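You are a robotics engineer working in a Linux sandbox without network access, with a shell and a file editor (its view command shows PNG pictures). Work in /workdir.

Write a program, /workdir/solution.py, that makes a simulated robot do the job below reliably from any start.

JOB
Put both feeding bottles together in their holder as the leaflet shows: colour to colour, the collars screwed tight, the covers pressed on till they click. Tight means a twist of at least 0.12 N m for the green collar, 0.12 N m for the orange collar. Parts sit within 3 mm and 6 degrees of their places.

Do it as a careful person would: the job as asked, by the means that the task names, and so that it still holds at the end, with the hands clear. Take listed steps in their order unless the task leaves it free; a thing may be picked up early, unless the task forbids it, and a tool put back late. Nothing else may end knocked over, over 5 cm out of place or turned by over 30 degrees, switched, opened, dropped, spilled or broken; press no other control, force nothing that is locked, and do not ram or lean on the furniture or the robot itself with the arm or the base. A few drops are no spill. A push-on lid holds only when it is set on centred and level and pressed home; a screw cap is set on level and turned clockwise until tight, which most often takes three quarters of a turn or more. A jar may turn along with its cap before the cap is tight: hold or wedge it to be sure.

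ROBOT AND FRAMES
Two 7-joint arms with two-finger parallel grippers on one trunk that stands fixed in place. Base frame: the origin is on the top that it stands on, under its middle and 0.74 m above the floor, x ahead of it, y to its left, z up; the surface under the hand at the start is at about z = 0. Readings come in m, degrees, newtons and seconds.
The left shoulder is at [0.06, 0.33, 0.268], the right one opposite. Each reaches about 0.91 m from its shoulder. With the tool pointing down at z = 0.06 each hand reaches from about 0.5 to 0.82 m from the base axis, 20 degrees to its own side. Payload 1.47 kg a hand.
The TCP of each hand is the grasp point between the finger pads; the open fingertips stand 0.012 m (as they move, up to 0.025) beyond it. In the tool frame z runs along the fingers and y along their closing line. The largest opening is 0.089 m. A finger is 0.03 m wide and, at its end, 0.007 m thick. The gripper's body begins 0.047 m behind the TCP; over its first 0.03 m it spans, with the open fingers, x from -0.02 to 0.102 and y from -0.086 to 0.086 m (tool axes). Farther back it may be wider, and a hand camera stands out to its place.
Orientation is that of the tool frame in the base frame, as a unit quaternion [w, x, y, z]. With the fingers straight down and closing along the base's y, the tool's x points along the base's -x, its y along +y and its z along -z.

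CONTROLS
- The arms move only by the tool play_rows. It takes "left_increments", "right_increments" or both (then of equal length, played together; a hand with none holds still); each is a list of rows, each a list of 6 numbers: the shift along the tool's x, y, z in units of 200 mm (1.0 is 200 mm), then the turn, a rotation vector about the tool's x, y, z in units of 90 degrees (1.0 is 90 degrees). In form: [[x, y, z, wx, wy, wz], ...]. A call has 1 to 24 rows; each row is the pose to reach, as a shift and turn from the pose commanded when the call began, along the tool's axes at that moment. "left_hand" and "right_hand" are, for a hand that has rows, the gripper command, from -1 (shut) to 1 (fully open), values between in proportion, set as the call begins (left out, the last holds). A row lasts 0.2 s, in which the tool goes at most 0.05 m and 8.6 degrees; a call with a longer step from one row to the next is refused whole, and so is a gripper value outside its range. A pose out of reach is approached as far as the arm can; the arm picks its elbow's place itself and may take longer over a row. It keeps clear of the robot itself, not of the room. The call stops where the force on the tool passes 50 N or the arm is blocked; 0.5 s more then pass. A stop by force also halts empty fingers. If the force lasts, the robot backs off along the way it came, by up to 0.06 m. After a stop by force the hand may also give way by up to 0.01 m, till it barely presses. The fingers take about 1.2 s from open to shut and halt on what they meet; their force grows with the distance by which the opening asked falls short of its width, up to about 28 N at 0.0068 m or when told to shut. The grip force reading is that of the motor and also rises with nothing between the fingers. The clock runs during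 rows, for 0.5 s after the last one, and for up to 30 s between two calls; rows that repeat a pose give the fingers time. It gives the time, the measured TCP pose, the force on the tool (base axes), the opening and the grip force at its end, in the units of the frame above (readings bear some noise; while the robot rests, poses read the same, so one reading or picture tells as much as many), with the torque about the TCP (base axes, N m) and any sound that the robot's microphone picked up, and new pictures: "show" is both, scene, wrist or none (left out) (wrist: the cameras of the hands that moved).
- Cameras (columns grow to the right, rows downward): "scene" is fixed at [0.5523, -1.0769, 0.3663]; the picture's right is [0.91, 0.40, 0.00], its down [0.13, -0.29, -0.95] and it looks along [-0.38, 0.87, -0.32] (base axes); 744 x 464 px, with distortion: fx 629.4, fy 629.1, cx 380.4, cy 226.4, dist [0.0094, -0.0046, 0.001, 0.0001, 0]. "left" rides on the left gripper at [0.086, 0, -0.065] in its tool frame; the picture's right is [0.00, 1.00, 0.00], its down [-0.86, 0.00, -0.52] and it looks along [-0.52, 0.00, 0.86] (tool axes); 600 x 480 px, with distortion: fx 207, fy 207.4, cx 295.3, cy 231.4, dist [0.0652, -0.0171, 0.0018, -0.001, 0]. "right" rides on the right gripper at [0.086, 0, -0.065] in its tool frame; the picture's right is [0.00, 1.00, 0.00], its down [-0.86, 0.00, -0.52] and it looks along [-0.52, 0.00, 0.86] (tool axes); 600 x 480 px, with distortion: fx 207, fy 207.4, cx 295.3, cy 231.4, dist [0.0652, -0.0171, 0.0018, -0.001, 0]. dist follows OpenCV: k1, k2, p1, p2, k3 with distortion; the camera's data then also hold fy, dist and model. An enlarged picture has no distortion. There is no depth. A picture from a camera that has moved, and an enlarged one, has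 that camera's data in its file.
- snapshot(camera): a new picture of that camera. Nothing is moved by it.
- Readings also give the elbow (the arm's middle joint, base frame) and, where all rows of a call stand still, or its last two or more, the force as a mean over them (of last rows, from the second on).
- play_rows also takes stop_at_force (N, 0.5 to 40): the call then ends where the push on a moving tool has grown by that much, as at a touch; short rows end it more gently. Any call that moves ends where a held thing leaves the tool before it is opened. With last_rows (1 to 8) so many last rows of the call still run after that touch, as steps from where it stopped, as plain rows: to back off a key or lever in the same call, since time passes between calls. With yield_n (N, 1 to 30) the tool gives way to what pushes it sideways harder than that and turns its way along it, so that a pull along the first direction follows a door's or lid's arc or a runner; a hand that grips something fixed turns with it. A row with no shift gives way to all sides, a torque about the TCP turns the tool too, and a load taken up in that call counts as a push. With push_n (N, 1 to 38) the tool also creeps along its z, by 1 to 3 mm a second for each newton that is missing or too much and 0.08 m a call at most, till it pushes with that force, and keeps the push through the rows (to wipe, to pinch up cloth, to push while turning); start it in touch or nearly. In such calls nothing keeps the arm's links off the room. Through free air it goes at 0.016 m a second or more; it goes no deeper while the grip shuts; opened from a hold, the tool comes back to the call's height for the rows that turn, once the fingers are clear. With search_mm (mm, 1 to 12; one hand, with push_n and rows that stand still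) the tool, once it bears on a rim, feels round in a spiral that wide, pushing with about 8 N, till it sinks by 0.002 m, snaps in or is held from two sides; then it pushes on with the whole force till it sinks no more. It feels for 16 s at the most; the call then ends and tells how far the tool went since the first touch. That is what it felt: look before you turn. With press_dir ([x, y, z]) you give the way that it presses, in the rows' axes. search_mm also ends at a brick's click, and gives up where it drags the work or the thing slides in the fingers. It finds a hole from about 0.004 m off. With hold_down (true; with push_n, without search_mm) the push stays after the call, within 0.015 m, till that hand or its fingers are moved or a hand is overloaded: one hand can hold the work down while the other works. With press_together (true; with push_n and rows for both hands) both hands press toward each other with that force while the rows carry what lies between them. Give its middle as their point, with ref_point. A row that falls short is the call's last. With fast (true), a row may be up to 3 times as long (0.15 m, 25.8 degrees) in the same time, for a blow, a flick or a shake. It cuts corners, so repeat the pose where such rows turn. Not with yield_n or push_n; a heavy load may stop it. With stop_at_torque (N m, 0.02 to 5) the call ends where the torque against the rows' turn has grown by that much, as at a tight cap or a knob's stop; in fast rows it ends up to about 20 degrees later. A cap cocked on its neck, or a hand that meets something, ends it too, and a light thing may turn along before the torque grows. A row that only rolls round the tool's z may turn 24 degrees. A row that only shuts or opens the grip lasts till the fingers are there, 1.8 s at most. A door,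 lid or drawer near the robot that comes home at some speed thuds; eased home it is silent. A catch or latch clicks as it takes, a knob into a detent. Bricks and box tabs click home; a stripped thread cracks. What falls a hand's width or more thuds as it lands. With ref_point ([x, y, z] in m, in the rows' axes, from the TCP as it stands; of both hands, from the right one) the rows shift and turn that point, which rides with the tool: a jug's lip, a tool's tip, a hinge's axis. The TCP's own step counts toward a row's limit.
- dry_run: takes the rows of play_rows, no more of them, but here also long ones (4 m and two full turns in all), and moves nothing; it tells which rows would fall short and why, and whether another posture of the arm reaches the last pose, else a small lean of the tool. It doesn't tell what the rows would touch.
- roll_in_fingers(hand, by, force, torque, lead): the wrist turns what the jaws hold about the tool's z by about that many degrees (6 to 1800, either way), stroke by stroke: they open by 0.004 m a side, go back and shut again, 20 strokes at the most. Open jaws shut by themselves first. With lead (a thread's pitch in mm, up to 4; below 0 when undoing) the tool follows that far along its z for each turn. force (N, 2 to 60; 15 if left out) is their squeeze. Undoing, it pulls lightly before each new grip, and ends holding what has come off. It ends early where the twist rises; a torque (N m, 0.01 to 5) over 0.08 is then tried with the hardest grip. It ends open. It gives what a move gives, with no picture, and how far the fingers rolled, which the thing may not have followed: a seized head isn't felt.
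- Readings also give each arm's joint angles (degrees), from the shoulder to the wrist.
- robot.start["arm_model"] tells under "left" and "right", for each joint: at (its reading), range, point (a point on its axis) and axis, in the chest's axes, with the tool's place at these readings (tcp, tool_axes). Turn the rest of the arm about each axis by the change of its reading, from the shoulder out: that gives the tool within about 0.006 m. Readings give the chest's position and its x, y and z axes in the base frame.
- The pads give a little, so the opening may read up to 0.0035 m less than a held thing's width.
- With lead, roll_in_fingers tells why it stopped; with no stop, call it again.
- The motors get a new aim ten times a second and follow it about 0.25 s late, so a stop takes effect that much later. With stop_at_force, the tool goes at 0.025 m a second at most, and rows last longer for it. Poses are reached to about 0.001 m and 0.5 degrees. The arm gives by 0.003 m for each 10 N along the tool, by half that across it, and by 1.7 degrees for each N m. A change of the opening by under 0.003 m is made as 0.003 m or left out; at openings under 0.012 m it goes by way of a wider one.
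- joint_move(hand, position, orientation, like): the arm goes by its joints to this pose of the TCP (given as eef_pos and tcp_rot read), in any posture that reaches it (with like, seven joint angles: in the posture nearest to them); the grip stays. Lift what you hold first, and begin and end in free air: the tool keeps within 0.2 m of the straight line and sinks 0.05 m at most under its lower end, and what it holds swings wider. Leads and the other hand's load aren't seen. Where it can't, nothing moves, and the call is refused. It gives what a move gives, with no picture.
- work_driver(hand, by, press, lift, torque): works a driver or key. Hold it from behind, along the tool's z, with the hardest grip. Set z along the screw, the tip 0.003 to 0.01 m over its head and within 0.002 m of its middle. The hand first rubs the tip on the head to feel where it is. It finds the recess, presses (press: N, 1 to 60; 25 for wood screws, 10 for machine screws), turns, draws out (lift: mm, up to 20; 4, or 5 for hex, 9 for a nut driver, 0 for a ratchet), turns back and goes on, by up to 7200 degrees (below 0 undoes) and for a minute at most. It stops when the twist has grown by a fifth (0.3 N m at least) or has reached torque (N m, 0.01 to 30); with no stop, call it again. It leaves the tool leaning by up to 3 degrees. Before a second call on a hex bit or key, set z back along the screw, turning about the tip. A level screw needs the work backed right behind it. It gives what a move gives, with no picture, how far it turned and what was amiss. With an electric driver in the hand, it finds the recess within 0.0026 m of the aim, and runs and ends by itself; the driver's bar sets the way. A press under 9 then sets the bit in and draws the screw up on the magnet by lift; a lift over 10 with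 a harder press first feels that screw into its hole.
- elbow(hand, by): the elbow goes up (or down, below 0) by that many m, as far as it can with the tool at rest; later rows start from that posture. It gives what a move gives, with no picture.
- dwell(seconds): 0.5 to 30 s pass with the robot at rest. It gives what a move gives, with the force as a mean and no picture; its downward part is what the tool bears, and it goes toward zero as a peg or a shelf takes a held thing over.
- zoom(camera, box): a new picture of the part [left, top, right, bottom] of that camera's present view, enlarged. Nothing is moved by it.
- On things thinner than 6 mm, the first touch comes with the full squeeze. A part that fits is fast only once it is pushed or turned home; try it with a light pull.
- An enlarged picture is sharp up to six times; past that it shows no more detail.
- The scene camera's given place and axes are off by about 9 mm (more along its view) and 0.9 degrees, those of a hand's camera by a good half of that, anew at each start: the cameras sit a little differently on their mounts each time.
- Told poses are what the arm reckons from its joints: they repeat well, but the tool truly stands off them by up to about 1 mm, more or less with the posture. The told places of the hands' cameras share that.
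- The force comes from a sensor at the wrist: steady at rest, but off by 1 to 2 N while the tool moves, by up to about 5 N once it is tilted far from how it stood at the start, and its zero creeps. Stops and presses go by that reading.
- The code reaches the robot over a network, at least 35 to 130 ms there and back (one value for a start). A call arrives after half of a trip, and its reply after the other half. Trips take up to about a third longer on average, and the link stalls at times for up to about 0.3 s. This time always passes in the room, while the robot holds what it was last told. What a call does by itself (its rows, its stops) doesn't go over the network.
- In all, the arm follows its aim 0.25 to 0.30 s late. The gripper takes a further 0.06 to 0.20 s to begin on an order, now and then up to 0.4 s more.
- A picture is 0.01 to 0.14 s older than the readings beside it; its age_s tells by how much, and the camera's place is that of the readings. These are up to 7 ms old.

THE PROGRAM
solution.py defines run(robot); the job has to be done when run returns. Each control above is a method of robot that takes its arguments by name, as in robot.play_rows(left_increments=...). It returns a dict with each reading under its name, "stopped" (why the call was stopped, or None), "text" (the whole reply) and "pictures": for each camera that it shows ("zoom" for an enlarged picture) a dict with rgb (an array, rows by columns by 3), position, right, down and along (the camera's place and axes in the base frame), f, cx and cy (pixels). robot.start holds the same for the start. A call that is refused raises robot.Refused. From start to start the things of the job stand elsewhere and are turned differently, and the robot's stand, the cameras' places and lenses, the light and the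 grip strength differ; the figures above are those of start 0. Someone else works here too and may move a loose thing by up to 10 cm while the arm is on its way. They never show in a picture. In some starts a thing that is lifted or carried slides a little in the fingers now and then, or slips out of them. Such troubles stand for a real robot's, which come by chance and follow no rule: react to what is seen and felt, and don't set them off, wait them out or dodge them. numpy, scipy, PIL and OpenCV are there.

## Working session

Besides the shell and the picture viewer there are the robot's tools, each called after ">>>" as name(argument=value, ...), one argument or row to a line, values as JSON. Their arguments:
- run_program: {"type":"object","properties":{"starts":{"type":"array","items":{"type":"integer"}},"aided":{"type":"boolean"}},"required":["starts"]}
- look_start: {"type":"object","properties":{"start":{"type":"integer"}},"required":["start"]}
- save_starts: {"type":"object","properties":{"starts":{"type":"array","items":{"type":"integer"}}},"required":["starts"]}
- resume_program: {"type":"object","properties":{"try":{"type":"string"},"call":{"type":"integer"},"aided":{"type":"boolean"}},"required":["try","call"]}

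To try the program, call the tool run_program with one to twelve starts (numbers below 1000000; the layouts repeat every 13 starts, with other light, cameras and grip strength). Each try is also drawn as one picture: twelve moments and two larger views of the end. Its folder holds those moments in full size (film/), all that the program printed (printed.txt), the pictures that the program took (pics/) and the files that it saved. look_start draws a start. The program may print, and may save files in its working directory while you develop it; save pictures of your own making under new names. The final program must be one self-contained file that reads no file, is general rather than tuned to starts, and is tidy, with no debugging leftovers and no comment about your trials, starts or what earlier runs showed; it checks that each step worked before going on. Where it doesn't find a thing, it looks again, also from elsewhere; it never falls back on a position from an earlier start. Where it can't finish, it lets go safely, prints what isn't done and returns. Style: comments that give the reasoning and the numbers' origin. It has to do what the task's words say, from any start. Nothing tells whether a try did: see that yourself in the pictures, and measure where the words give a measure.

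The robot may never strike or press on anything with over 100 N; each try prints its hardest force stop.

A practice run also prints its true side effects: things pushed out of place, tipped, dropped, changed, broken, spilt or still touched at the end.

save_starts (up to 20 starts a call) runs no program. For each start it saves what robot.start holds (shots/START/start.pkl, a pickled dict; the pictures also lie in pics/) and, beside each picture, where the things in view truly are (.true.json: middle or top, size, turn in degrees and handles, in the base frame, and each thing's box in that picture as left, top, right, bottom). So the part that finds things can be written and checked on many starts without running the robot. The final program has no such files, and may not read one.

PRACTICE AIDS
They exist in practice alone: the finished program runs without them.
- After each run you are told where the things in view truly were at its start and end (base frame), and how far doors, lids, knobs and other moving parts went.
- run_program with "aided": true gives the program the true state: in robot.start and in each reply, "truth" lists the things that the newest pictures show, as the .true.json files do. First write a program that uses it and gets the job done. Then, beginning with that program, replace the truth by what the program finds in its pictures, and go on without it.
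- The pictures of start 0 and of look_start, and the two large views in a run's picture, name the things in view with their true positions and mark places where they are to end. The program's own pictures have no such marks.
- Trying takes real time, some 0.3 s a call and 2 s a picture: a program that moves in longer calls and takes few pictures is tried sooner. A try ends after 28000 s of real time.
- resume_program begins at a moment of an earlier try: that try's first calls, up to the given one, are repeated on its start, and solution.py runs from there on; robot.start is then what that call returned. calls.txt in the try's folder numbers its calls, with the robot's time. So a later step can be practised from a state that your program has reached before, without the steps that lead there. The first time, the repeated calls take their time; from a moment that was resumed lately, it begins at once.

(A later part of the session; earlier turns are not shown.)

```bash
cd /workdir; wc -l src/*.py; cat src/f_*.py
```

```text
   163 src/a_geometry.py
   220 src/b_vision.py
   222 src/c_search.py
   210 src/d_arm.py
   171 src/e_room.py
   379 src/f_look.py
   419 src/g_handle.py
   114 src/h_fasten.py
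   132 src/i_run.py
  2030 total


# ---------------------------------------------------------------- getting about and looking

HOVER = 0.15                            # TCP height at which the fingertips pass over a standing bottle
LEANS = (0, 5, 10, 15, 20, 26, 32)      # close to its own foot the arm reaches only with the hand leaning outward
# Where the camera looks the table over from: distance and direction from the arm's foot, and height.
# A round ends out in front, from where the arm gets everywhere.
LOOKOUTS = ((0.38, -25, 0.30), (0.28, 55, 0.30), (0.22, 90, 0.24), (0.20, 130, 0.22), (0.30, 15, 0.30))
# The camera faces back toward the fingers; with them 30 degrees ahead it also sees the table's outer parts.
FAR_LOOKOUTS = ((0.42, 85, 0.34), (0.48, 60, 0.36), (0.52, 30, 0.36),
                (0.48, -50, 0.32), (0.52, -25, 0.32), (0.52, 0, 0.34))
SEEN = 0.3                              # edge score that shows a part to be there: it earns about 0.6, clutter 0.15


def lookout(radius, side, z, lean=0):
    return hand_at(BASE + radius * heading(side) + z * UP, side, pose_of(np.zeros(3), turn([0, lean, 0]) @ DOWN))


class Scout:
    """Takes the hand about without touching anything, and keeps track of where things are."""

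    def __init__(self, robot):
        self.arm, self.room = Arm(robot), Room()
        self.survey = None      # the latest wide pictures
        self.holder_seen = False    # whether they showed the holder
        self.held = None        # the part in the hand
        self.hold = None        # the tool's pose in that part's frame
        self.snags = []         # the tool's poses where steps went wrong; the next try goes another way if it can

    def swept(self, poses, opening, load=None):
        """Points of hand and wrist at these poses, and of a load given by its points in the tool frame."""
        points = hand_points(opening) if load is None else np.r_[hand_points(opening), load]
        wrist = 0.055 * np.r_[np.eye(3), -np.eye(3)]
        return np.array([np.r_[apply(pose, points), wrist_centre(pose) + wrist] for pose in poses])

    def route(self, goal):
        """The lowest way to the goal that passes well over everything, or None."""
        start = self.arm.pose()
        load = apply(np.linalg.inv(self.hold), self.held.solid.skin) if self.held else None
        for z in np.arange(max(min(start[2, 3], goal[2, 3]), HOVER), 0.5, 0.025):
            up, over = at_least(start, z), at_least(goal, z)
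            across = arc(up, over)
            points = self.swept([up] + in_steps(up, across, 0.015, 8), self.arm.opening, load)
            # Even where nothing is known to stand, someone may have put a bottle by now.
            lowest = BOTTLE.height + 0.008 if self.held and apart(start[:3, 3], goal[:3, 3]) > 0.03 else 0.02
            if self.room.clearance(points) > 0.015 and points[..., 2].min() > lowest:
                return [up] * bool(z > start[2, 3]) + across + [goal] * bool(z > goal[2, 3])
        return None

    def travel(self, goal, opening=None):
        way = self.route(goal)
        if way is None:
            raise Trouble("no free way for the arm")
        if self.held:
            # A part is drawn out of where it stands gently, and is well clear before the way bends.
            way = in_steps(self.arm.pose(), way[:1], 0.025, 8) + way
        self.arm.move(way, opening, fast=self.held is None)

    def cost_of(self, pose, rise, opening, sight, but, margin=0.005):
        """How awkward it is to come straight down to this pose and see that point from it; None if too tight."""
        poses = [raised(pose, z) for z in np.linspace(0, rise, int(rise / 0.015) + 2)]
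        twist = wrap(bearing(pose[:3, 0]) - bearing(pose[:3, 3] - BASE))
        points = self.swept(poses, opening)
        if abs(twist) > 160 or points[..., 2].min() < 0.0015 or is_stretched(poses[-1]):
            return None
        free = self.room.clearance(points, but)
        if free < margin:
            return None
        ring = np.array([sight + 0.02 * heading(a) for a in range(0, 360, 45)])
        blind = np.mean([self.room.hides((p @ MOUNT)[:3, 3], ring, but) for p in (poses[0], poses[-1])])
        swing = abs(wrap(bearing(pose[:3, 0]) - bearing(self.arm.pose()[:3, 0])))
        cramped = ramp(min(map(elbow_room, poses)), 0.06, 0)
        snags = sum(apart(snag[:3, 3], pose[:3, 3]) < 0.02 and np.linalg.norm(difference(snag, pose)[1]) < 20
                    for snag in self.snags)
        twisted = abs(twist) / 100 + 3 * ramp(abs(twist), 120, 160)     # the last joint ends at 175 degrees
        return twisted + swing / 400 + 4 * ramp(free, 0.02, 0) + 4 * blind + 4 * cramped + 3 * snags

    def can_reach(self, pose, rise):
        way = self.route(raised(pose, rise))
        # A little more reach toward the arm's foot is asked for, to leave room for corrections.
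        nearer = pose_of(0.005 * unit(at_height(BASE - pose[:3, 3], 0))) @ pose
        return way is not None and self.arm.reaches(way + [pose, nearer])

    def choose_yaw(self, position, hold, rise, opening, but, margin=0.005, cramped=False):
        """The best way to turn the hand for working straight down onto a place, or None."""
        side, options = bearing(position - BASE), []
        for yaw in side + np.arange(-150, 151, 15):
            pose = hand_at(position, yaw, hold)
            if cramped or not is_cramped(pose):
                cost = self.cost_of(pose, rise, opening, position + 0.02 * UP, but, margin)
                options += [(cost, yaw)] * (cost is not None)
        # Reach is best with the camera's side outward, so the least twisted of all is always among those tried.
        options = sorted(options)[:5] + sorted(sorted(options)[5:], key=lambda option: abs(option[1] - side))[:2]
        return next((yaw for _, yaw in options if self.can_reach(hand_at(position, yaw, hold), rise)), None)

    def go_home(self):
        """Up, and by the joints into the plain elbow-up posture from which everything is reached best."""
        # Right beside its foot the arm cannot rise straight, and first backs out along the fingers.
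        starts = [self.arm.pose() @ pose_of(-back * UP) for back in (0, 0.04, 0.08)]
        start = next((pose for pose in starts if pose[2, 3] > 0.18 or self.arm.reaches([pose, at_least(pose, 0.18)])),
                     starts[0])
        self.arm.play([start, at_least(start, 0.34)])
        home = lookout(0.36, -25, 0.36)
        x, y, z, w = Rotation.from_matrix(home[:3, :3]).as_quat()
        try:
            self.arm.call("joint_move", hand="right", position=home[:3, 3].tolist(), orientation=[w, x, y, z],
                          like=[-25, -20, 0, 120, 0, 80, 0])
        except Dropped:
            raise
        except Trouble:
            self.travel(home)   # where the joints find no way, the arm goes there in the posture that it has

    def raise_elbow(self):
        """Near its foot the arm swings the elbow aside and leaves it there; upright it is at about 0.56 m."""
        if self.arm.state["right_elbow"][2] < 0.5:
            self.arm.call("elbow", hand="right", by=0.2)

    def park_left_arm(self):
        """Up over the leaflet and off to its own side."""
        start = self.arm.pose("left")
        way = [raised(start, 0.42 - start[2, 3]), pose_of([0.36, 0.36, 0.42], start[:3, :3])]
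        self.arm.call("play_rows", left_increments=self.arm.rows(in_steps(start, way, 0.048, 8)[:24], "left"))

    # ------------------------------------------------------------ the whole table

    def views_from(self, lookouts):
        views = []
        for pose in lookouts:
            try:
                self.travel(pose, None if self.held else OPEN)
            except Dropped:
                raise
            except Trouble:
                pass    # a picture from wherever the hand got to serves too
            views.append(self.past_load(self.arm.look()))
        return views

    def look_round(self, aside=0):
        """Wide pictures from all the lookouts; `aside` shifts them, for a second opinion."""
        self.go_home()
        self.find_all(self.views_from(lookout(r + aside / 400, side - aside, z) for r, side, z in LOOKOUTS))

    def find_all(self, views):
        """Confirms each thing where it was, and searches the table for those that are not there."""
        room, table = self.room, table_colour(views)
        room.leaflet = Survey(views, table).leaflet()
        self.survey = survey = Survey(views, table, lambda eye, points: leaflet_hides(room.leaflet, eye, points))
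        allowed = near_the_arm()

        def claim(position, radius):
            allowed[np.linalg.norm(GRID - position[:2], axis=-1) < radius + 0.012] = False

        def search(part, foot, within=True):
            found = survey.candidates(part.visible_solid, part.kind.marks(part.colour), foot, allowed & within, 5)
            return [item for item in found if item[0] > 0.08]

        def still_there(part):
            near = survey.nearest_views(part.position + part.solid.height * UP)
            hidden = self.hider(room.stack(part.colour) if part.placed else [part])
            return fit_standing(near, part.visible_solid, part.position, 0.004, hidden)[1] > SEEN

        def places_of(stack):
            # A stack is confirmed by its socket or bottle, and found anew by what is on top of it.
            socket, top = stack[0], stack[-1]
            if socket.pose is None:
                return search(top, 0)
            if any(map(still_there, stack[:2])):
                return [(1, socket.position)]
            # Someone may shift the holder by 0.1 m and turn it, but it does not get farther.
            return search(top, top.position[2], np.linalg.norm(GRID - socket.position[:2], axis=-1) < 0.15)

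        stacks = [room.stack(colour) for colour in COLOURS]
        green, orange = map(places_of, stacks)
        # Green is on the left for one who faces the leaflet.
        pairs = [(a[0] + b[0], a[1], b[1]) for a in green for b in orange
                 if abs(apart(a[1], b[1]) - SOCKET_PITCH) < 0.012
                 and (len(stacks[0]) > 1 or (b[1] - a[1]) @ room.leaflet[:3, 0] > 0)]
        for colour, position in zip(COLOURS, max(pairs, key=lambda pair: pair[0])[1:] if pairs else ()):
            room.move_stack(colour, position)
        self.holder_seen = bool(pairs) or any(merit == 1 for merit, _ in green + orange)
        for part in room.standing():
            if part.placed or still_there(part):
                claim(part.position, part.solid.radius)
            else:
                part.pose = None
        # The most telling looks come first, so that their places are not offered to the others.
        for kind in (COLLARS, VENTS, BOTTLES, COVERS, TEATS):
            sought = [part for part in (room.parts[kind, colour] for colour in COLOURS)
                      if part.pose is None and not (part.placed or part.astray or part is self.held)]
            for part in sought:
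                # Bottles differ only in their bands.
                found = [position for _, position in search(part, kind.foot)
                         if kind is not BOTTLES or survey.band_colour(position) == part.colour]
                for position in found[:1]:
                    part.pose = pose_of(position)
                    claim(position, part.solid.radius)
            places = [part.position for part in sought if part.pose is not None]
            # Of two like parts each goes to the socket on its side.
            if len(places) == 2 and kind in (VENTS, TEATS) and (places[0] - places[1]) @ room.leaflet[:3, 0] > 0:
                sought[0].pose, sought[1].pose = sought[1].pose, sought[0].pose
            if places and kind is VENTS:
                room.pegs = places if len(places) == 2 else room.pegs + places

    # ------------------------------------------------------------ single things

    def look_from(self, poses, point, size, but=()):
        """An enlarged picture of the point from the first of the poses that is free and has it in sight, or None."""
        ring = point + np.array([0.02 * heading(a) for a in range(0, 360, 45)])
        for pose in poses:
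            column = self.swept([raised(pose, z) for z in (0, 0.03, 0.06, 0.09)], OPEN)
            in_sight = self.room.hides((pose @ MOUNT)[:3, 3], ring, but).mean() < 0.3
            if in_sight and self.room.clearance(column, but) > 0.02:
                way = self.route(pose)
                if way is not None and self.arm.reaches(way):
                    self.arm.move(way, OPEN, fast=True)
                    return self.arm.look_closely(point, size)
        return None

    def calibrate_camera(self, collar):
        """Looks at a collar from all round and from near and far: only the camera's true place explains it all."""
        side, views = bearing(collar.position - BASE), []
        for twist, offset in ((110, (-0.05, 0.06, 0.22)), (110, (0, 0, 0.08)), (0, (-0.04, -0.06, 0.15)),
                              (0, (0, 0, 0.07)), (-110, (0, 0, 0.08)), (-110, (0.02, 0.03, 0.22))):
            poses = [raised(hand_at(collar.position, side + twist + more, pose_of(offset, DOWN)), higher)
                     for higher in (0, 0.07) for more in (0, 25, -25, 45, -45)]
            views.append(self.look_from(poses, collar.position + 0.011 * UP, 0.1, [collar]))
        views = [view for view in views if view is not None]
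        error, scores = calibrate(views, COLLAR, collar.position) if len(views) >= 4 else (None, [0])
        # From so near a collar earns 0.7. If it was moved between the pictures, some of them do not fit.
        if min(scores) < 0.55:
            raise Trouble("the camera could not be calibrated")
        self.arm.camera_error = error
        for view in self.survey.views:
            view.error = error
        for part in self.room.standing():
            part.pose = None
        self.find_all(self.survey.views)

    def hider(self, but):
        """A test for what the things in the room, but for these, hide from the camera."""
        return lambda eye, points: self.room.hides(eye, points, but)

    def past_load(self, view):
        """The view, told where the part in the hand covers it."""
        if self.held:
            view.load = self.held.solid, self.hold @ np.linalg.inv(view.tool)
        return view

    def look_at(self, part, reach):
        """An enlarged picture of an upright part, with room round it for it to be off by that reach."""
        solid = part.visible_solid
        low = max(solid.above, 0)
        size = max(2 * solid.radius, solid.height - low) + 2 * reach + 0.015
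        return self.past_load(self.arm.look_closely(part.position + (low + solid.height) / 2 * UP, size))

    def measure(self, part, reach=0.012):
        """Looks closely at a part that stands by itself, and corrects its place."""
        views = [self.look_at(part, reach)]
        position, score = fit_standing(views, part.solid, part.position, reach, self.hider([part]))
        if score < SEEN:
            raise Trouble(f"the {part} is not where it was")
        part.pose = pose_of(position)

    def locate(self, parts, view):
        """Corrects a stack's place by these parts, from its socket up. Returns whether the picture shows them."""
        colour = parts[0].colour
        foot, hidden = at_height(parts[-1].position, 0), self.hider(self.room.stack(colour))
        # A bottle has play in its socket, so under one the socket does not count.
        position, score = fit_standing([view], Pile(parts[1:] or parts), foot, 0.012, hidden)
        if score > SEEN:
            self.room.move_stack(colour, position)
        return score > SEEN

    def sits_right(self, stack, view):
        """Whether the close picture shows the stack with its top part centred and level on its seat."""
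        top, kind = stack[-1], stack[-1].kind
        if not self.locate(stack, view):
            return False
        position, score = fit_standing([view], top.visible_solid, top.position, 0.002, self.hider(stack))
        # The rim under a vent tube or a teat has edges much like theirs, so their colour must be there as well.
        if kind in (VENTS, TEATS):
            paint = position + kind.paint[kind.paint[:, 2] > top.visible_solid.above]
            if not is_coloured(paint, [view], [self.own_colour(top, view, position)]):
                return False
        # A part that sits askew keeps some of its edges in place, but earns under two thirds of its due.
        return score > 0.7 * kind.earns and apart(position, top.position) < 0.0025

    def check_stack(self, colour):
        """Looks closely at a stack, corrects its place and makes sure that the part on top sits right."""
        stack = self.room.stack(colour)
        top, view = stack[-1], self.look_at(stack[-1], 0.012)
        if self.sits_right(stack, view):
            top.doubted = False
            return
        in_place = len(stack) > 1 and self.locate(stack[:-1], view)
        # A part that has been seen to sit right is given up only on a second look, and none with the holder astray.
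        if top.doubted and len(stack) > 1 and (in_place or self.holder_seen):
            top.left_at = apply(top.pose, top.kind.anchors[-1] * UP) if in_place else None
            top.pose, top.placed, top.fastened, top.astray = None, False, False, True
        top.doubted = True
        raise Trouble(f"the {top} does not sit right" if in_place else f"the {top} is not where it was")

    def own_colour(self, part, view, point):
        """How surely each pixel has the part's colour, and how far the pixel counts."""
        colour = colour_maps(view, self.survey.table)[part.hue]
        if part.kind is BOTTLES:
            # Its bands are thin, so they are widened by 4 mm.
            colour = cv2.dilate(colour, np.ones((2 * round(0.004 * view.pixels_per_metre(point)) + 1,) * 2, np.uint8))
        others = [apply(other.pose, other.solid.skin) for other in self.room.standing([part])
                  if other.hue == part.hue and other.kind in STEPS[1:]]
        # A burnt-out pixel cannot speak against the colour, nor one on another such part for it.
        return colour, np.maximum(colour, view.rgb.max(-1) < 250) * ~covered(view, others)

    def recognise(self, part, views, point):
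        """The pose and edge score of a part that the enlarged pictures show near that point."""
        kind, hidden = part.kind, self.hider([part] + self.room.stack(part.colour))
        maps = [self.own_colour(part, view, point) for view in views]

        def colour_fits(pose):
            return is_coloured(apply(pose, kind.paint), views, maps)

        pose, score = fit_any_pose(views, kind, point, colour_fits, hidden)
        if pose is not None:
            # The point may have been well off, so the search is made once more round what was found.
            anchors = apply(pose, kind.anchors[:, None] * UP)
            nearest = anchors[np.linalg.norm(anchors - point, axis=1).argmin()]
            if np.linalg.norm(nearest - point) > 0.009 and score < 0.6:
                pose, score = max((pose, score), fit_any_pose(views, kind, nearest, colour_fits, hidden),
                                  key=lambda fit: fit[1])
        return pose, score

    def inspect(self, part, point):
        """Finds how a part lies near that point, from two sides. Returns whether it is there."""
        side = bearing(point - BASE)
        # The camera needs no place right over the part, so the arm need be neither cramped nor stretched.
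        over = BASE + np.clip(apart(point, BASE), 0.2, 0.64) * heading(side) + max(point[2] + 0.16, 0.2) * UP
        under = [other for other in self.room.standing() if apart(other.position, point) < 0.03 and other.placed]
        views = []
        for twists in ((70, 110, 40, 150, 20), (-70, -110, -40, -150, -20), (0,)):
            poses = [hand_at(over, side + twist, pose_of(up * UP, DOWN)) for up in (0, 0.08) for twist in twists]
            view = self.look_from(poses, point, 1.5 * part.solid.height + 0.06, under) if len(views) < 2 else None
            views += [view] * (view is not None)
        pose, score = self.recognise(part, views, point) if views else (None, 0)
        if score < SEEN + 0.05:
            return False
        if tilt_of(pose) < 5:
            # Upright: on the table unless it is clearly higher.
            middle = apply(pose, part.solid.height / 2 * UP) - part.solid.height / 2 * UP
            pose = pose_of(middle if middle[2] > 0.004 else at_height(middle, 0))
        part.pose = pose
        return True

    def likely_places(self, part, allowed):
        """Where the latest wide pictures show the part's colour with the bare table behind it."""
        top = self.survey.table_top()

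        def hidden(eye, points):
            # The floor is orange too, and the leaflet shows all the parts in their colours.
            ground = eye + (points - eye) * (eye[2] / np.maximum(eye[2] - points[..., 2:], 0.01))
            return leaflet_hides(self.room.leaflet, eye, ground) | ~top[cell_of(ground)]

        views = self.survey.views
        maps = [np.multiply(*self.own_colour(part, view, at_height(view.camera[:3, 3], 0))) for view in views]
        return Survey(views, self.survey.table, hidden).patches(maps, allowed)

    def search_for(self, part):
        """Finds a part that may lie anywhere and any way round: first near by, then as far as the arm reaches."""
        # On its own stack it is hard to make out from afar, so that place is always looked at.
        seat = at_height(self.room.stack(part.colour)[0].position, part.kind.seat + part.kind.anchors[-1])
        places = [place for place in self.likely_places(part, near_the_arm()) if np.linalg.norm(place - seat) > 0.03]
        if any(self.inspect(part, place) for place in places[:1] + [seat] + places[1:]):
            return
        self.go_home()
        views = self.survey.views[:len(LOOKOUTS)] + self.views_from(lookout(*place, -30) for place in FAR_LOOKOUTS)
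        self.survey = Survey(views, self.survey.table, self.survey.hidden)
        farther = near_the_arm() & (np.linalg.norm(GRID - seat[:2], axis=-1) > 0.16)
        if not any(self.inspect(part, place) for place in self.likely_places(part, farther)):
            raise Trouble(f"the {part} is nowhere to be seen")
```

```bash
cd /workdir; cat src/g_*.py
```

```text
# ---------------------------------------------------------------- picking and placing

def tipped(tilt):
    return pose_of(np.zeros(3), turn([0, tilt, 0]))


def span_of(points, tool, width, rises=(0,)):
    """How far apart the fingers must be to clear the points, at that pose and at these heights over it."""
    x, y, z = np.concatenate([apply(np.linalg.inv(raised(tool, rise)), points) for rise in rises]).T
    return 2 * np.abs(y[(np.abs(x) < 0.017) & (z < fingertip(width))]).max(initial=0)


# The tool's pose in the room and in the part's frame, the part's width there, the opening to come with,
# and whether the part can be righted from this hold.
Grasp = namedtuple("Grasp", "cost tool hold width opening rights")


class Handler(Scout):
    """Picks parts up, sets them down and sets them in their places."""

    def __init__(self, robot):
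        super().__init__(robot)
        self.outline = None     # of the held part, as it looked when it was gripped
        self.width = 0          # the opening at that time
        self.exact = False      # whether the hold is known well enough to set the part in its place

    def seat_of(self, part):
        """Where the part is to go, and how far over that it waits for a look at what is below."""
        below = [other for other in self.room.stack(part.colour) if other is not part]
        top = max(other.position[2] + other.solid.height for other in below)
        # The camera has to see past the part in the hand.
        gap = {BOTTLES: 0.065, TEATS: 0.045}.get(part.kind, 0.03)
        return at_height(below[-1].position, part.kind.seat), top + gap - part.kind.seat

    def seat_hold(self, part, hold):
        """The hold at which the part is let go, counted from its seat."""
        if part.kind is VENTS:
            # Fingers round the flange must stop over the bottle's rim.
            lowest = part.kind.seat + apply(hold, hand_points(part.kind.width)[:12])[:, 2].min()
            return raised(hold, max(RIM + 0.002 - lowest, 0))
        # A squashed teat stops on the vent tube's 10 mm boss, and a push would only shift it in the fingers.
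        # Let go there, it springs round and slides down.
        return raised(hold, 0.0105) if part.kind is TEATS else hold

    def seat_yaw(self, part, hold, cramped):
        seat, wait = self.seat_of(part)
        but = self.room.stack(part.colour)[1:] + [part]
        return self.choose_yaw(seat, self.seat_hold(part, hold), wait, part.kind.width + 0.016, but, 0.004, cramped)

    def lower(self, pose, guarded, force):
        """Down to the pose, the last stretch slowly and ending at a touch. Returns how far it stayed above."""
        height = self.arm.pose()[2, 3] - pose[2, 3]
        if height > guarded + 0.005:
            self.arm.move([raised(pose, height - 0.005), raised(pose, guarded)], length=0.03)
        stopped = self.arm.play([pose], length=0.005, stop_at_force=force)["stopped"]
        if stopped and "force" not in stopped:
            raise Trouble(stopped)
        return self.arm.pose()[2, 3] - pose[2, 3]

    def look_in_hand(self):
        solid = self.held.solid
        middle = apply(self.arm.pose() @ np.linalg.inv(self.hold), solid.height / 2 * UP)
        return self.arm.look_closely(middle, max(2 * solid.radius, solid.height) + 0.035)

    def close_on(self, part, width):
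        """Grips the part where it is that wide. Soft ones too are gripped hard: they spring back, and slip less."""
        before = self.arm.opening
        self.arm.grip(0)
        if not (self.arm.holds() and width * part.kind.squash - 0.008 < self.arm.opening < width + 0.008):
            self.arm.grip(before)
            raise Trouble(f"the fingers missed the {part}")
        self.held, self.width, part.pose = part, self.arm.opening, None

    def plan_pick(self, part):
        """How to take a standing part: (hold, rise, yaw, opening, whether that hold suits its seat too), or None."""
        kind, second_best = part.kind, None
        for cramped, margin, slack in ((False, 0.005, 0.02), (False, 0.001, 0.01), (True, 0.001, 0.01)):
            # The part keeps its lean in the fingers, so the lean has to suit both ends of the way.
            # Leaning backward lifts the camera off the leaflet.
            for lean in LEANS + (-10, -20, -30):
                hold, opening = kind.hold(lean), 2 * part.solid.radius + slack
                rise = max(HOVER - part.position[2] - hold[2, 3], part.solid.height - kind.tips + 0.03)
                yaw = self.choose_yaw(part.position, hold, rise, opening, [part], margin, cramped)
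                if yaw is not None:
                    if self.seat_yaw(part, hold, cramped) is not None:
                        return hold, rise, yaw, opening, True
                    second_best = second_best or (hold, rise, yaw, opening, False)
        return second_best

    def pick_standing(self, part, plan):
        kind = part.kind
        hold, rise, yaw, opening, self.exact = plan
        self.travel(raised(hand_at(part.position, yaw, hold), rise), opening)
        self.measure(part)
        if self.lower(hand_at(part.position, yaw, hold), part.solid.height - kind.tips + 0.01, 6) > 0.002:
            raise Trouble(f"the fingers met something at the {part}")
        self.measure(part, 0.008)
        # Closing centres and squares the part between the pads; along them it stays where it was seen.
        standing = hand_at(part.position, yaw, np.eye(4))
        self.close_on(part, kind.width)
        self.hold = hold
        view = self.look_in_hand()
        seen = np.linalg.inv(standing) @ view.tool
        self.hold = pose_of(seen[:3, 3] * [1, 0, 1], turn([0, np.degrees(np.arcsin(-seen[2, 0])), 0]) @ DOWN)
        self.outline = Outline(view, part.solid, view.tool @ np.linalg.inv(self.hold), kind.squash)
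        self.draw_off(standing)

    def draw_off(self, pose):
        """Frees the held part from what it stood in or on at that pose."""
        part, way, stack = self.held, [self.arm.pose()], self.room.stack_under(pose[:3, 3])
        if 1 < tilt_of(pose) < 30:
            # One that stands aslant leans on something, and is drawn off it along its own axis.
            way.append(pose_of(0.03 * pose[:3, 2]) @ way[0])
        if stack:
            # It may bring along what is under it, and a sideways move would then tip the holder over.
            way.append(at_least(way[-1], way[0][2, 3] + 0.07))
        if len(way) > 1:
            self.arm.play(way[1:], length=0.005, stop_at_force=8)
        if stack and not self.sits_right(stack, self.look_at(stack[-1], 0.012)):
            self.arm.play(way[-2::-1], length=0.005, stop_at_force=5)
            self.let_go(0.016, 0.06)
            raise Trouble(f"the {stack[-1]} came along with the {part}")

    def check_hold(self):
        """Sees whether the part has slid or swung in the fingers since it was gripped, and takes that in."""
        view, kind = self.look_in_hand(), self.held.kind
        pose = view.tool @ np.linalg.inv(self.hold)
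        slides = np.arange(-0.002, 0.016, 0.00025)
        scores = edge_score([view], self.outline, pose, -slides[:, None] * UP)
        best = (scores - 5 * np.abs(slides)).argmax()
        # Between flat pads a part can only shift in their plane and swing about the line they close on.
        pivot, line = pose_of((kind.tips + 0.008) * UP), np.arange(-0.014, 0.0141, 0.001)
        shifts = np.array([(x, 0, z) for x in line for z in line]) @ pose[:3, :3].T
        tries = []
        for swing in range(-24, 25, 4):
            swung = pose @ pivot @ tipped(swing) @ np.linalg.inv(pivot)
            found = edge_score([view], self.outline, swung, shifts, 0.7 * MM) - 3 * np.linalg.norm(shifts, axis=1)
            tries.append((found.max() - abs(swing) / 300, pose_of(shifts[found.argmax()]) @ swung))
        free = fit_edges([view], self.outline, max(tries, key=lambda item: item[0])[1], [0.003, 0.001, 0.003, 1, 4, 0])
        free_score = edge_score([view], self.outline, free)[0]
        if max(free_score, scores[best]) < SEEN * 0.7:
            self.exact = False
            raise Trouble(f"the {self.held} is not in the fingers as it was")
        if scores[best] > 0.8 * free_score:
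            self.hold = raised(self.hold, slides[best] * (abs(slides[best]) > 0.0006))
        else:
            self.hold = np.linalg.inv(free) @ view.tool
            # One picture fixes a long part's pose well enough, but not a short one's.
            self.exact = kind in (BOTTLES, VENTS)

    def put(self, part):
        """Sets the held part in its place and lets go."""
        kind = part.kind
        yaw = self.seat_yaw(part, self.hold, False)
        yaw = self.seat_yaw(part, self.hold, True) if yaw is None else yaw
        if yaw is None:
            self.exact = False
            return
        seat, wait = self.seat_of(part)
        self.travel(raised(hand_at(seat, yaw, self.hold), wait))
        self.check_stack(part.colour)
        self.check_hold()
        if not self.exact:
            return
        seat = self.seat_of(part)[0]
        goal = hand_at(seat, yaw, self.seat_hold(part, self.hold))
        try:
            self.insert(kind, goal)
        except Dropped:
            # So near its seat, a part that leaves the fingers has most likely just arrived early.
            if self.arm.pose()[2, 3] > goal[2, 3] + 0.02:
                raise
        self.let_go(0.016, part.solid.height - kind.tips + 0.02)
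        part.pose, part.placed, part.doubted, part.turned, part.clicked = pose_of(seat), True, True, 0, False
        self.check_stack(part.colour)
        part.left_at = None

    def insert(self, kind, goal):
        """Lowers the held part until it is caught so that it can be let go."""
        # The slow stretch begins a little over where the part first comes close to what is below.
        guarded = {BOTTLES: 0.036, VENTS: 0.02, TEATS: 0.012, COLLARS: 0.02, COVERS: 0.015}[kind]
        short = self.lower(raised(goal, -0.0005), guarded, 5)
        if short > 0.0035 and kind in (BOTTLES, COLLARS, COVERS):
            # These fit with half a millimetre to spare, so the hand may have to feel its way in.
            self.arm.push_down(8 if kind is BOTTLES else 5, search_mm=4)
            short = self.arm.pose()[2, 3] - goal[2, 3]
        # The short parts cannot fall off from here, and a teat drawn back would pull the vent tube along.
        if short > 0.012 and kind in (BOTTLES, VENTS):
            self.arm.lift(self.seat_of(self.held)[1] - short)
            self.exact = kind is VENTS
            raise Trouble(f"the {self.held} caught {short / MM:.0f} mm above its seat")

    def let_go(self, wider, rise):
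        part = self.held
        part.left_at = apply(self.arm.pose() @ np.linalg.inv(self.hold), part.kind.anchors[-1] * UP)
        full_width = self.width / part.kind.squash
        if part.kind.squash < 1:
            # A squashed part springs back slowly; until it has, the fingers stay close so that it cannot tip.
            self.arm.grip(full_width + 0.002)
            self.arm.call("dwell", seconds=1.5)
        self.arm.grip(min(full_width + wider, OPEN))
        self.held, part.astray = None, True
        self.arm.lift(max(rise, 0.04))

    # ------------------------------------------------------------ parts that have fallen over

    def resting(self, part, hold, tilt):
        """The hold's pose over a spot of table on which the part, so tilted, just touches; None if the hand cannot."""
        lowest = apply(tipped(tilt), part.solid.skin)[:, 2].min()
        pose = raised(tipped(tilt) @ hold, -lowest)
        lift = max(0.003 - apply(pose, hand_points(2 * part.solid.radius + 0.02))[:, 2].min(), 0)
        # Beyond 60 degrees of lean the wrist comes down among the things on the table.
        return raised(pose, lift) if lift < 0.008 and -pose[2, 2] > 0.49 else None

    def standing_up(self, part, hold):
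        """The pose for setting the part on its foot, as nearly upright as the hold allows, or None."""
        tilts = sorted(range(-part.kind.topples, part.kind.topples + 1, 2), key=abs) if part.kind is not VENTS else ()
        return next((pose for pose in (self.resting(part, hold, tilt) for tilt in tilts) if pose is not None), None)

    def lying_down(self, part, hold):
        poses = [self.resting(part, hold, sign * part.kind.lying) for sign in (-1, 1)]
        return next((pose for pose in poses if pose is not None), None)

    def grasps_of_fallen(self, part, pose, waist, roll=0):
        """Ways to take a part that lies so across that waist; `roll` tips the hand to one side."""
        kind, tilt, side = part.kind, tilt_of(pose), bearing(pose[:3, 2])
        height, radius = waist
        width = kind.width if tilt < 30 else 2 * radius
        shell, is_flange = part.solid.shell, kind is VENTS and radius > 0.01
        if tilt > 172:
            frames = [(yaw, 180, 0) for yaw in range(0, 360, 20)]
        else:
            # The pads close across the axis. Taken askew, a part turns between them as they close, but a disc does not.
            frames = [(side + back + skew, sign * tilt, abs(skew)) for back, sign in ((0, 1), (180, -1))
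                      for skew in (0, 15, -15, 30, -30, 45, -45)[:3 if is_flange else None]]
        for yaw, signed, skew in frames:
            frame = pose_of(apply(pose, height * UP), turn(yaw * UP)) @ tipped(signed)
            frame = frame @ pose_of(-height * UP, turn(roll * UP))
            for lean in range(-48, 43, 6):
                hold = kind.hold(lean - signed) if tilt < 30 else side_hold(height, radius, lean - signed)
                # The fingers reach only as far round the part as the table lets them.
                tips = apply(frame @ hold, hand_points(width + 0.014 * bool(roll))[:12])
                back = max(0.003 - tips[:, 2].min(), 0)
                hold = hold @ pose_of(back / (frame @ hold)[2, 2] * UP)
                opening = max(span_of(apply(pose, shell), frame @ hold, width, (0, 0.015, 0.03, 0.045)), width) + 0.013
                if back > 0.006 or opening > OPEN or tilt >= 30 and span_of(shell, hold, width) > width + 0.003:
                    continue
                if kind is VENTS:
                    # A vent tube cannot stand: held by its flange from above, it goes straight into its bottle.
                    rights = is_flange and not skew and 0 <= lean - signed <= 52
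                else:
                    rights = self.standing_up(part, hold) is not None
                if rights or self.lying_down(part, hold) is not None:
                    # A hold that stands the part up with little tilt left is worth a stronger lean.
                    steep = max(abs(wrap(lean - signed)) - 36, 0) / 12 if rights else 10
                    yield Grasp(abs(lean) / 30 + skew / 10 + steep, frame @ hold, hold, width, opening, rights)

    def cost_of_grasp(self, part, grasp, place=np.eye(4)):
        tool = place @ grasp.tool
        cost = self.cost_of(tool, 0.1, grasp.opening, apply(tool, fingertip(grasp.width) * UP), [part], 0.002)
        return np.inf if cost is None else cost + grasp.cost

    def choose_grasp(self, part):
        """A grasp within reach that rights the fallen part, or else one by which it can be laid somewhere better."""
        ways = [(waist, roll) for roll in (0, 18, -18) for waist in part.kind.waists]
        # After two misses the next way comes first.
        first = part.misses // 2 % len(ways)
        for waist, roll in ways[first:] + ways[:first]:
            grasps = self.grasps_of_fallen(part, part.pose, waist, roll)
            options = [(self.cost_of_grasp(part, grasp), grasp) for grasp in grasps]
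            grasps = [grasp for cost, grasp in sorted(options, key=lambda option: option[0]) if cost < np.inf]
            righting, plain = ([grasp for grasp in grasps if grasp.rights == wanted] for wanted in (True, False))
            for grasp in righting[:25] + plain[:30]:
                if self.can_reach(grasp.tool, 0.1):
                    return grasp
        return None

    def pick_fallen(self, part, grasp):
        pose = part.pose
        part.misses += 1
        self.travel(raised(grasp.tool, 0.1), grasp.opening)
        if self.lower(grasp.tool, 2 * part.solid.radius + 0.005, 6) > 0.005:
            raise Trouble(f"the fingers met something at the fallen {part}")
        self.hold = grasp.hold @ np.linalg.inv(grasp.tool) @ self.arm.pose()
        self.close_on(part, grasp.width)
        self.exact, part.misses = False, 0
        stack = self.room.stack_under(pose[:3, 3])
        if stack and part.kind is BOTTLES and tilt_of(pose) < 30:
            # Cocked in a socket, a bottle is wedged fast. Turned upright it is free, and in its own it can go down.
            yaw = bearing((self.arm.pose() @ np.linalg.inv(self.hold))[:3, 0])
            pose = hand_at(at_height(stack[0].position, pose[2, 3]), yaw, np.eye(4))
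            self.arm.play([pose @ self.hold], length=0.005, swing=3, stop_at_force=8)
            if stack[0].colour == part.colour:
                self.lower(raised(pose, BOTTLES.seat - pose[2, 3]) @ self.hold, 0.036, 5)
                return self.let_go(0.016, 0.08)
        self.draw_off(pose)
        if grasp.rights and part.kind is VENTS:
            self.find_vent_in_hand()

    def find_vent_in_hand(self):
        """Sees how the vent tube hangs; its flange may have cocked between the pads."""
        view, flange = self.look_in_hand(), VENTS.waists[0, 0] * UP
        poses = [view.tool @ np.linalg.inv(self.hold) @ pose_of(flange, turn([cock, 0, 0])) @ pose_of(-flange)
                 for cock in range(-32, 33, 2)]
        pose = max(poses, key=lambda pose: edge_score([view], VENT, pose, blur=1.5 * MM)[0])
        pose = fit_edges([view], VENT, pose, [0.003, 0.003, 0.003, 3, 3, 0])
        self.hold, self.outline = np.linalg.inv(pose) @ view.tool, Outline(view, VENT, pose)
        self.exact = edge_score([view], VENT, pose)[0] > SEEN and abs(self.hold[2, 1]) < 0.3

    def shut_hands_at(self, part, point):
        """The handiest poses in which the shut fingertips get down to that point of the part."""
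        tips, hands = hand_points(0)[:12], []
        for yaw, lean, roll in product(range(0, 360, 15), range(-24, 49, 12), range(-48, 49, 16)):
            turned = turn(yaw * UP) @ turn([roll, lean, 0]) @ DOWN
            points = tips @ turned.T
            tool = pose_of(point - points[points[:, 2] < points[:, 2].min() + MM].mean(0), turned)
            cost = self.cost_of(tool, 0.1, 0, point, [part], 0.0015) if elbow_room(tool) > 0 else None
            hands += [] if cost is None else [(cost + np.hypot(lean, roll) / 60, tool)]
        return [tool for _, tool in sorted(hands, key=lambda item: item[0])[:40]]

    def choose_shove(self, part, middle):
        """The shut hand's poses behind the part and at the end of a shove, and the part's shift; or None."""
        shell, inside = apply(part.pose, part.solid.shell), self.survey.table_top()
        # A part that lies on the table cannot climb the 8 mm plates; one that lies on them can slide off.
        shell = shell[shell[:, 2] > min(middle[2] - part.solid.radius, 0.008) + 0.004]

        def room_at(shift):
            """How far the part would be from the tall things and the arm's foot, which keep the hand off."""
            return min(self.room.clearance(at_height(middle + shift, 0.06), [part]), apart(middle + shift, BASE) - 0.09)

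        def lets_pass(shift):
            return self.room.clearance(shell + shift, [part]) > -0.003 and inside[cell_of(middle + 1.5 * shift)]

        def is_free(tool, but):
            points = self.swept([raised(tool, z) for z in (0, 0.02, 0.05)], 0)
            return min(self.room.clearance(points, but), points[..., 2].min()) > 0.0015

        hands, shoves = self.shut_hands_at(part, middle), []
        for step in (0.008 * heading(angle) for angle in range(0, 360, 15)):
            shifts = list(takewhile(lets_pass, (count * step for count in range(1, 12))))
            for tool in hands if shifts and max(map(room_at, shifts)) > room_at(0) else ():
                # A face that overhangs wedges the part down, so the foremost corner should be as low as its middle.
                fingers = apply(tool, hand_points(0)[:24])
                overhang = fingers[(fingers @ (unit(step) - 0.3 * UP)).argmax(), 2] - middle[2]
                # The stroke begins just behind the part, or over the thin end of one that tapers.
                starts = ((above, pose_of((above - overhang) * UP - back * step) @ tool)
                          for above in np.arange(0, overhang + 0.007, 0.006) for back in range(2, 7))
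                above, start = next((item for item in starts if is_free(item[1], [])), (0, None))
                for shift in shifts if start is not None else ():
                    end = pose_of(shift + step / 2) @ start
                    if not is_free(end, [part]):
                        break
                    shoves.append(((room_at(shift) - room_at(0)) * (1 if above < 0.007 else 0.3), start, end, shift))
        for gain, start, end, shift in sorted(shoves, key=lambda shove: -shove[0])[:40]:
            if gain > 0.001 and self.can_reach(start, 0.1) and self.can_reach(end, 0.1):
                return start, end, shift
        return None

    def shove_out(self, part):
        """Where the fingers cannot get round a part, their shut tips shove it to where they can."""
        middle = apply(part.pose, np.median(part.kind.anchors) * UP)
        # A bottle that stands would only be knocked over.
        shove = self.choose_shove(part, middle) if part.kind is not BOTTLES or tilt_of(part.pose) > 30 else None
        if shove is None:
            raise Trouble(f"no way to take the {part}")
        start, end, shift = shove
        self.travel(raised(start, 0.1), 0)
        if self.lower(start, 2 * part.solid.radius, 4) > 0.005:
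            raise Trouble(f"the fingers met something behind the {part}")
        part.left_at = apply(part.pose, part.kind.anchors[-1] * UP) + shift
        part.pose, part.astray = None, True
        self.arm.play([end], length=0.005, stop_at_force=5)
        self.arm.lift(0.1)

    def free_spots(self):
        """Bare spots well inside the table's edges where the arm moves freely, the roomy and near ones first."""
        bare = self.survey.likeness([("table", 0, 0, 44, 1)], 0)
        inside = cv2.distanceTransform(self.survey.table_top().astype(np.uint8), cv2.DIST_L2, 5) * CELL
        spots = []
        for spot in (BASE + r * heading(a) for r in np.arange(0.22, 0.56, 0.04) for a in range(-36, 76, 8)):
            room = self.room.clearance(np.array([spot + 0.1 * UP, spot]))
            if bare[cell_of(spot)] > 0.85 and room > 0.045 and inside[cell_of(spot)] > 0.06:
                merit = 3 * min(room, 0.11) + 3 * min(inside[cell_of(spot)], 0.13) - apart(spot, self.arm.pose()[:3, 3])
                spots.append((merit, spot))
        return [spot for _, spot in sorted(spots, key=lambda item: -item[0])]

    def set_down(self, part):
        """Stands the held part on a free spot; where the hold does not allow that, lays it there ready for it."""
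        pose = self.standing_up(part, self.hold)
        stands = pose is not None
        pose = pose if stands else self.lying_down(part, self.hold)
        if pose is None:
            raise Trouble(f"the {part} cannot be set down as it is held")
        pose = pose_of(-at_height(apply(pose @ np.linalg.inv(self.hold), part.solid.height / 2 * UP), 0)) @ pose
        resting, opening = pose @ np.linalg.inv(self.hold), 2 * part.solid.radius + 0.02
        # A part that is laid down has to be taken up once more, and the spot must suit that grasp as well.
        grasps = [] if stands else self.grasps_of_fallen(part, resting, part.kind.waists[0])
        again = sorted(grasps, key=lambda grasp: grasp.cost)[:1]
        options = []
        for rank, spot in enumerate(self.free_spots()[:16]):
            for yaw in bearing(spot - BASE) + np.arange(-150, 151, 30):
                place = hand_at(spot, yaw, np.eye(4))
                cost = self.cost_of(place @ pose, 0.1, opening, spot, [], 0.01)
                if cost is not None and self.room.clearance(apply(place @ resting, part.solid.skin)) > 0.02:
                    cost += sum(self.cost_of_grasp(part, grasp, place) for grasp in again)
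                    options.append((cost + rank / 10, place))
        for _, place in sorted(options, key=lambda option: option[0])[:30]:
            if all(self.can_reach(place @ tool, 0.1) for tool in [pose] + [grasp.tool for grasp in again]):
                break
        else:
            raise Trouble(f"no free spot for the {part}")
        # The part may hang lower in the fingers than is known, so all of the way down is felt.
        self.travel(raised(place @ pose, 0.06))
        self.lower(raised(place @ pose, -0.002), 0.06, 4)
        self.let_go(0.024, 0.1)
        if not stands:
            self.snags.append(place @ pose)     # should it have to be laid down again, then not in the same way
```

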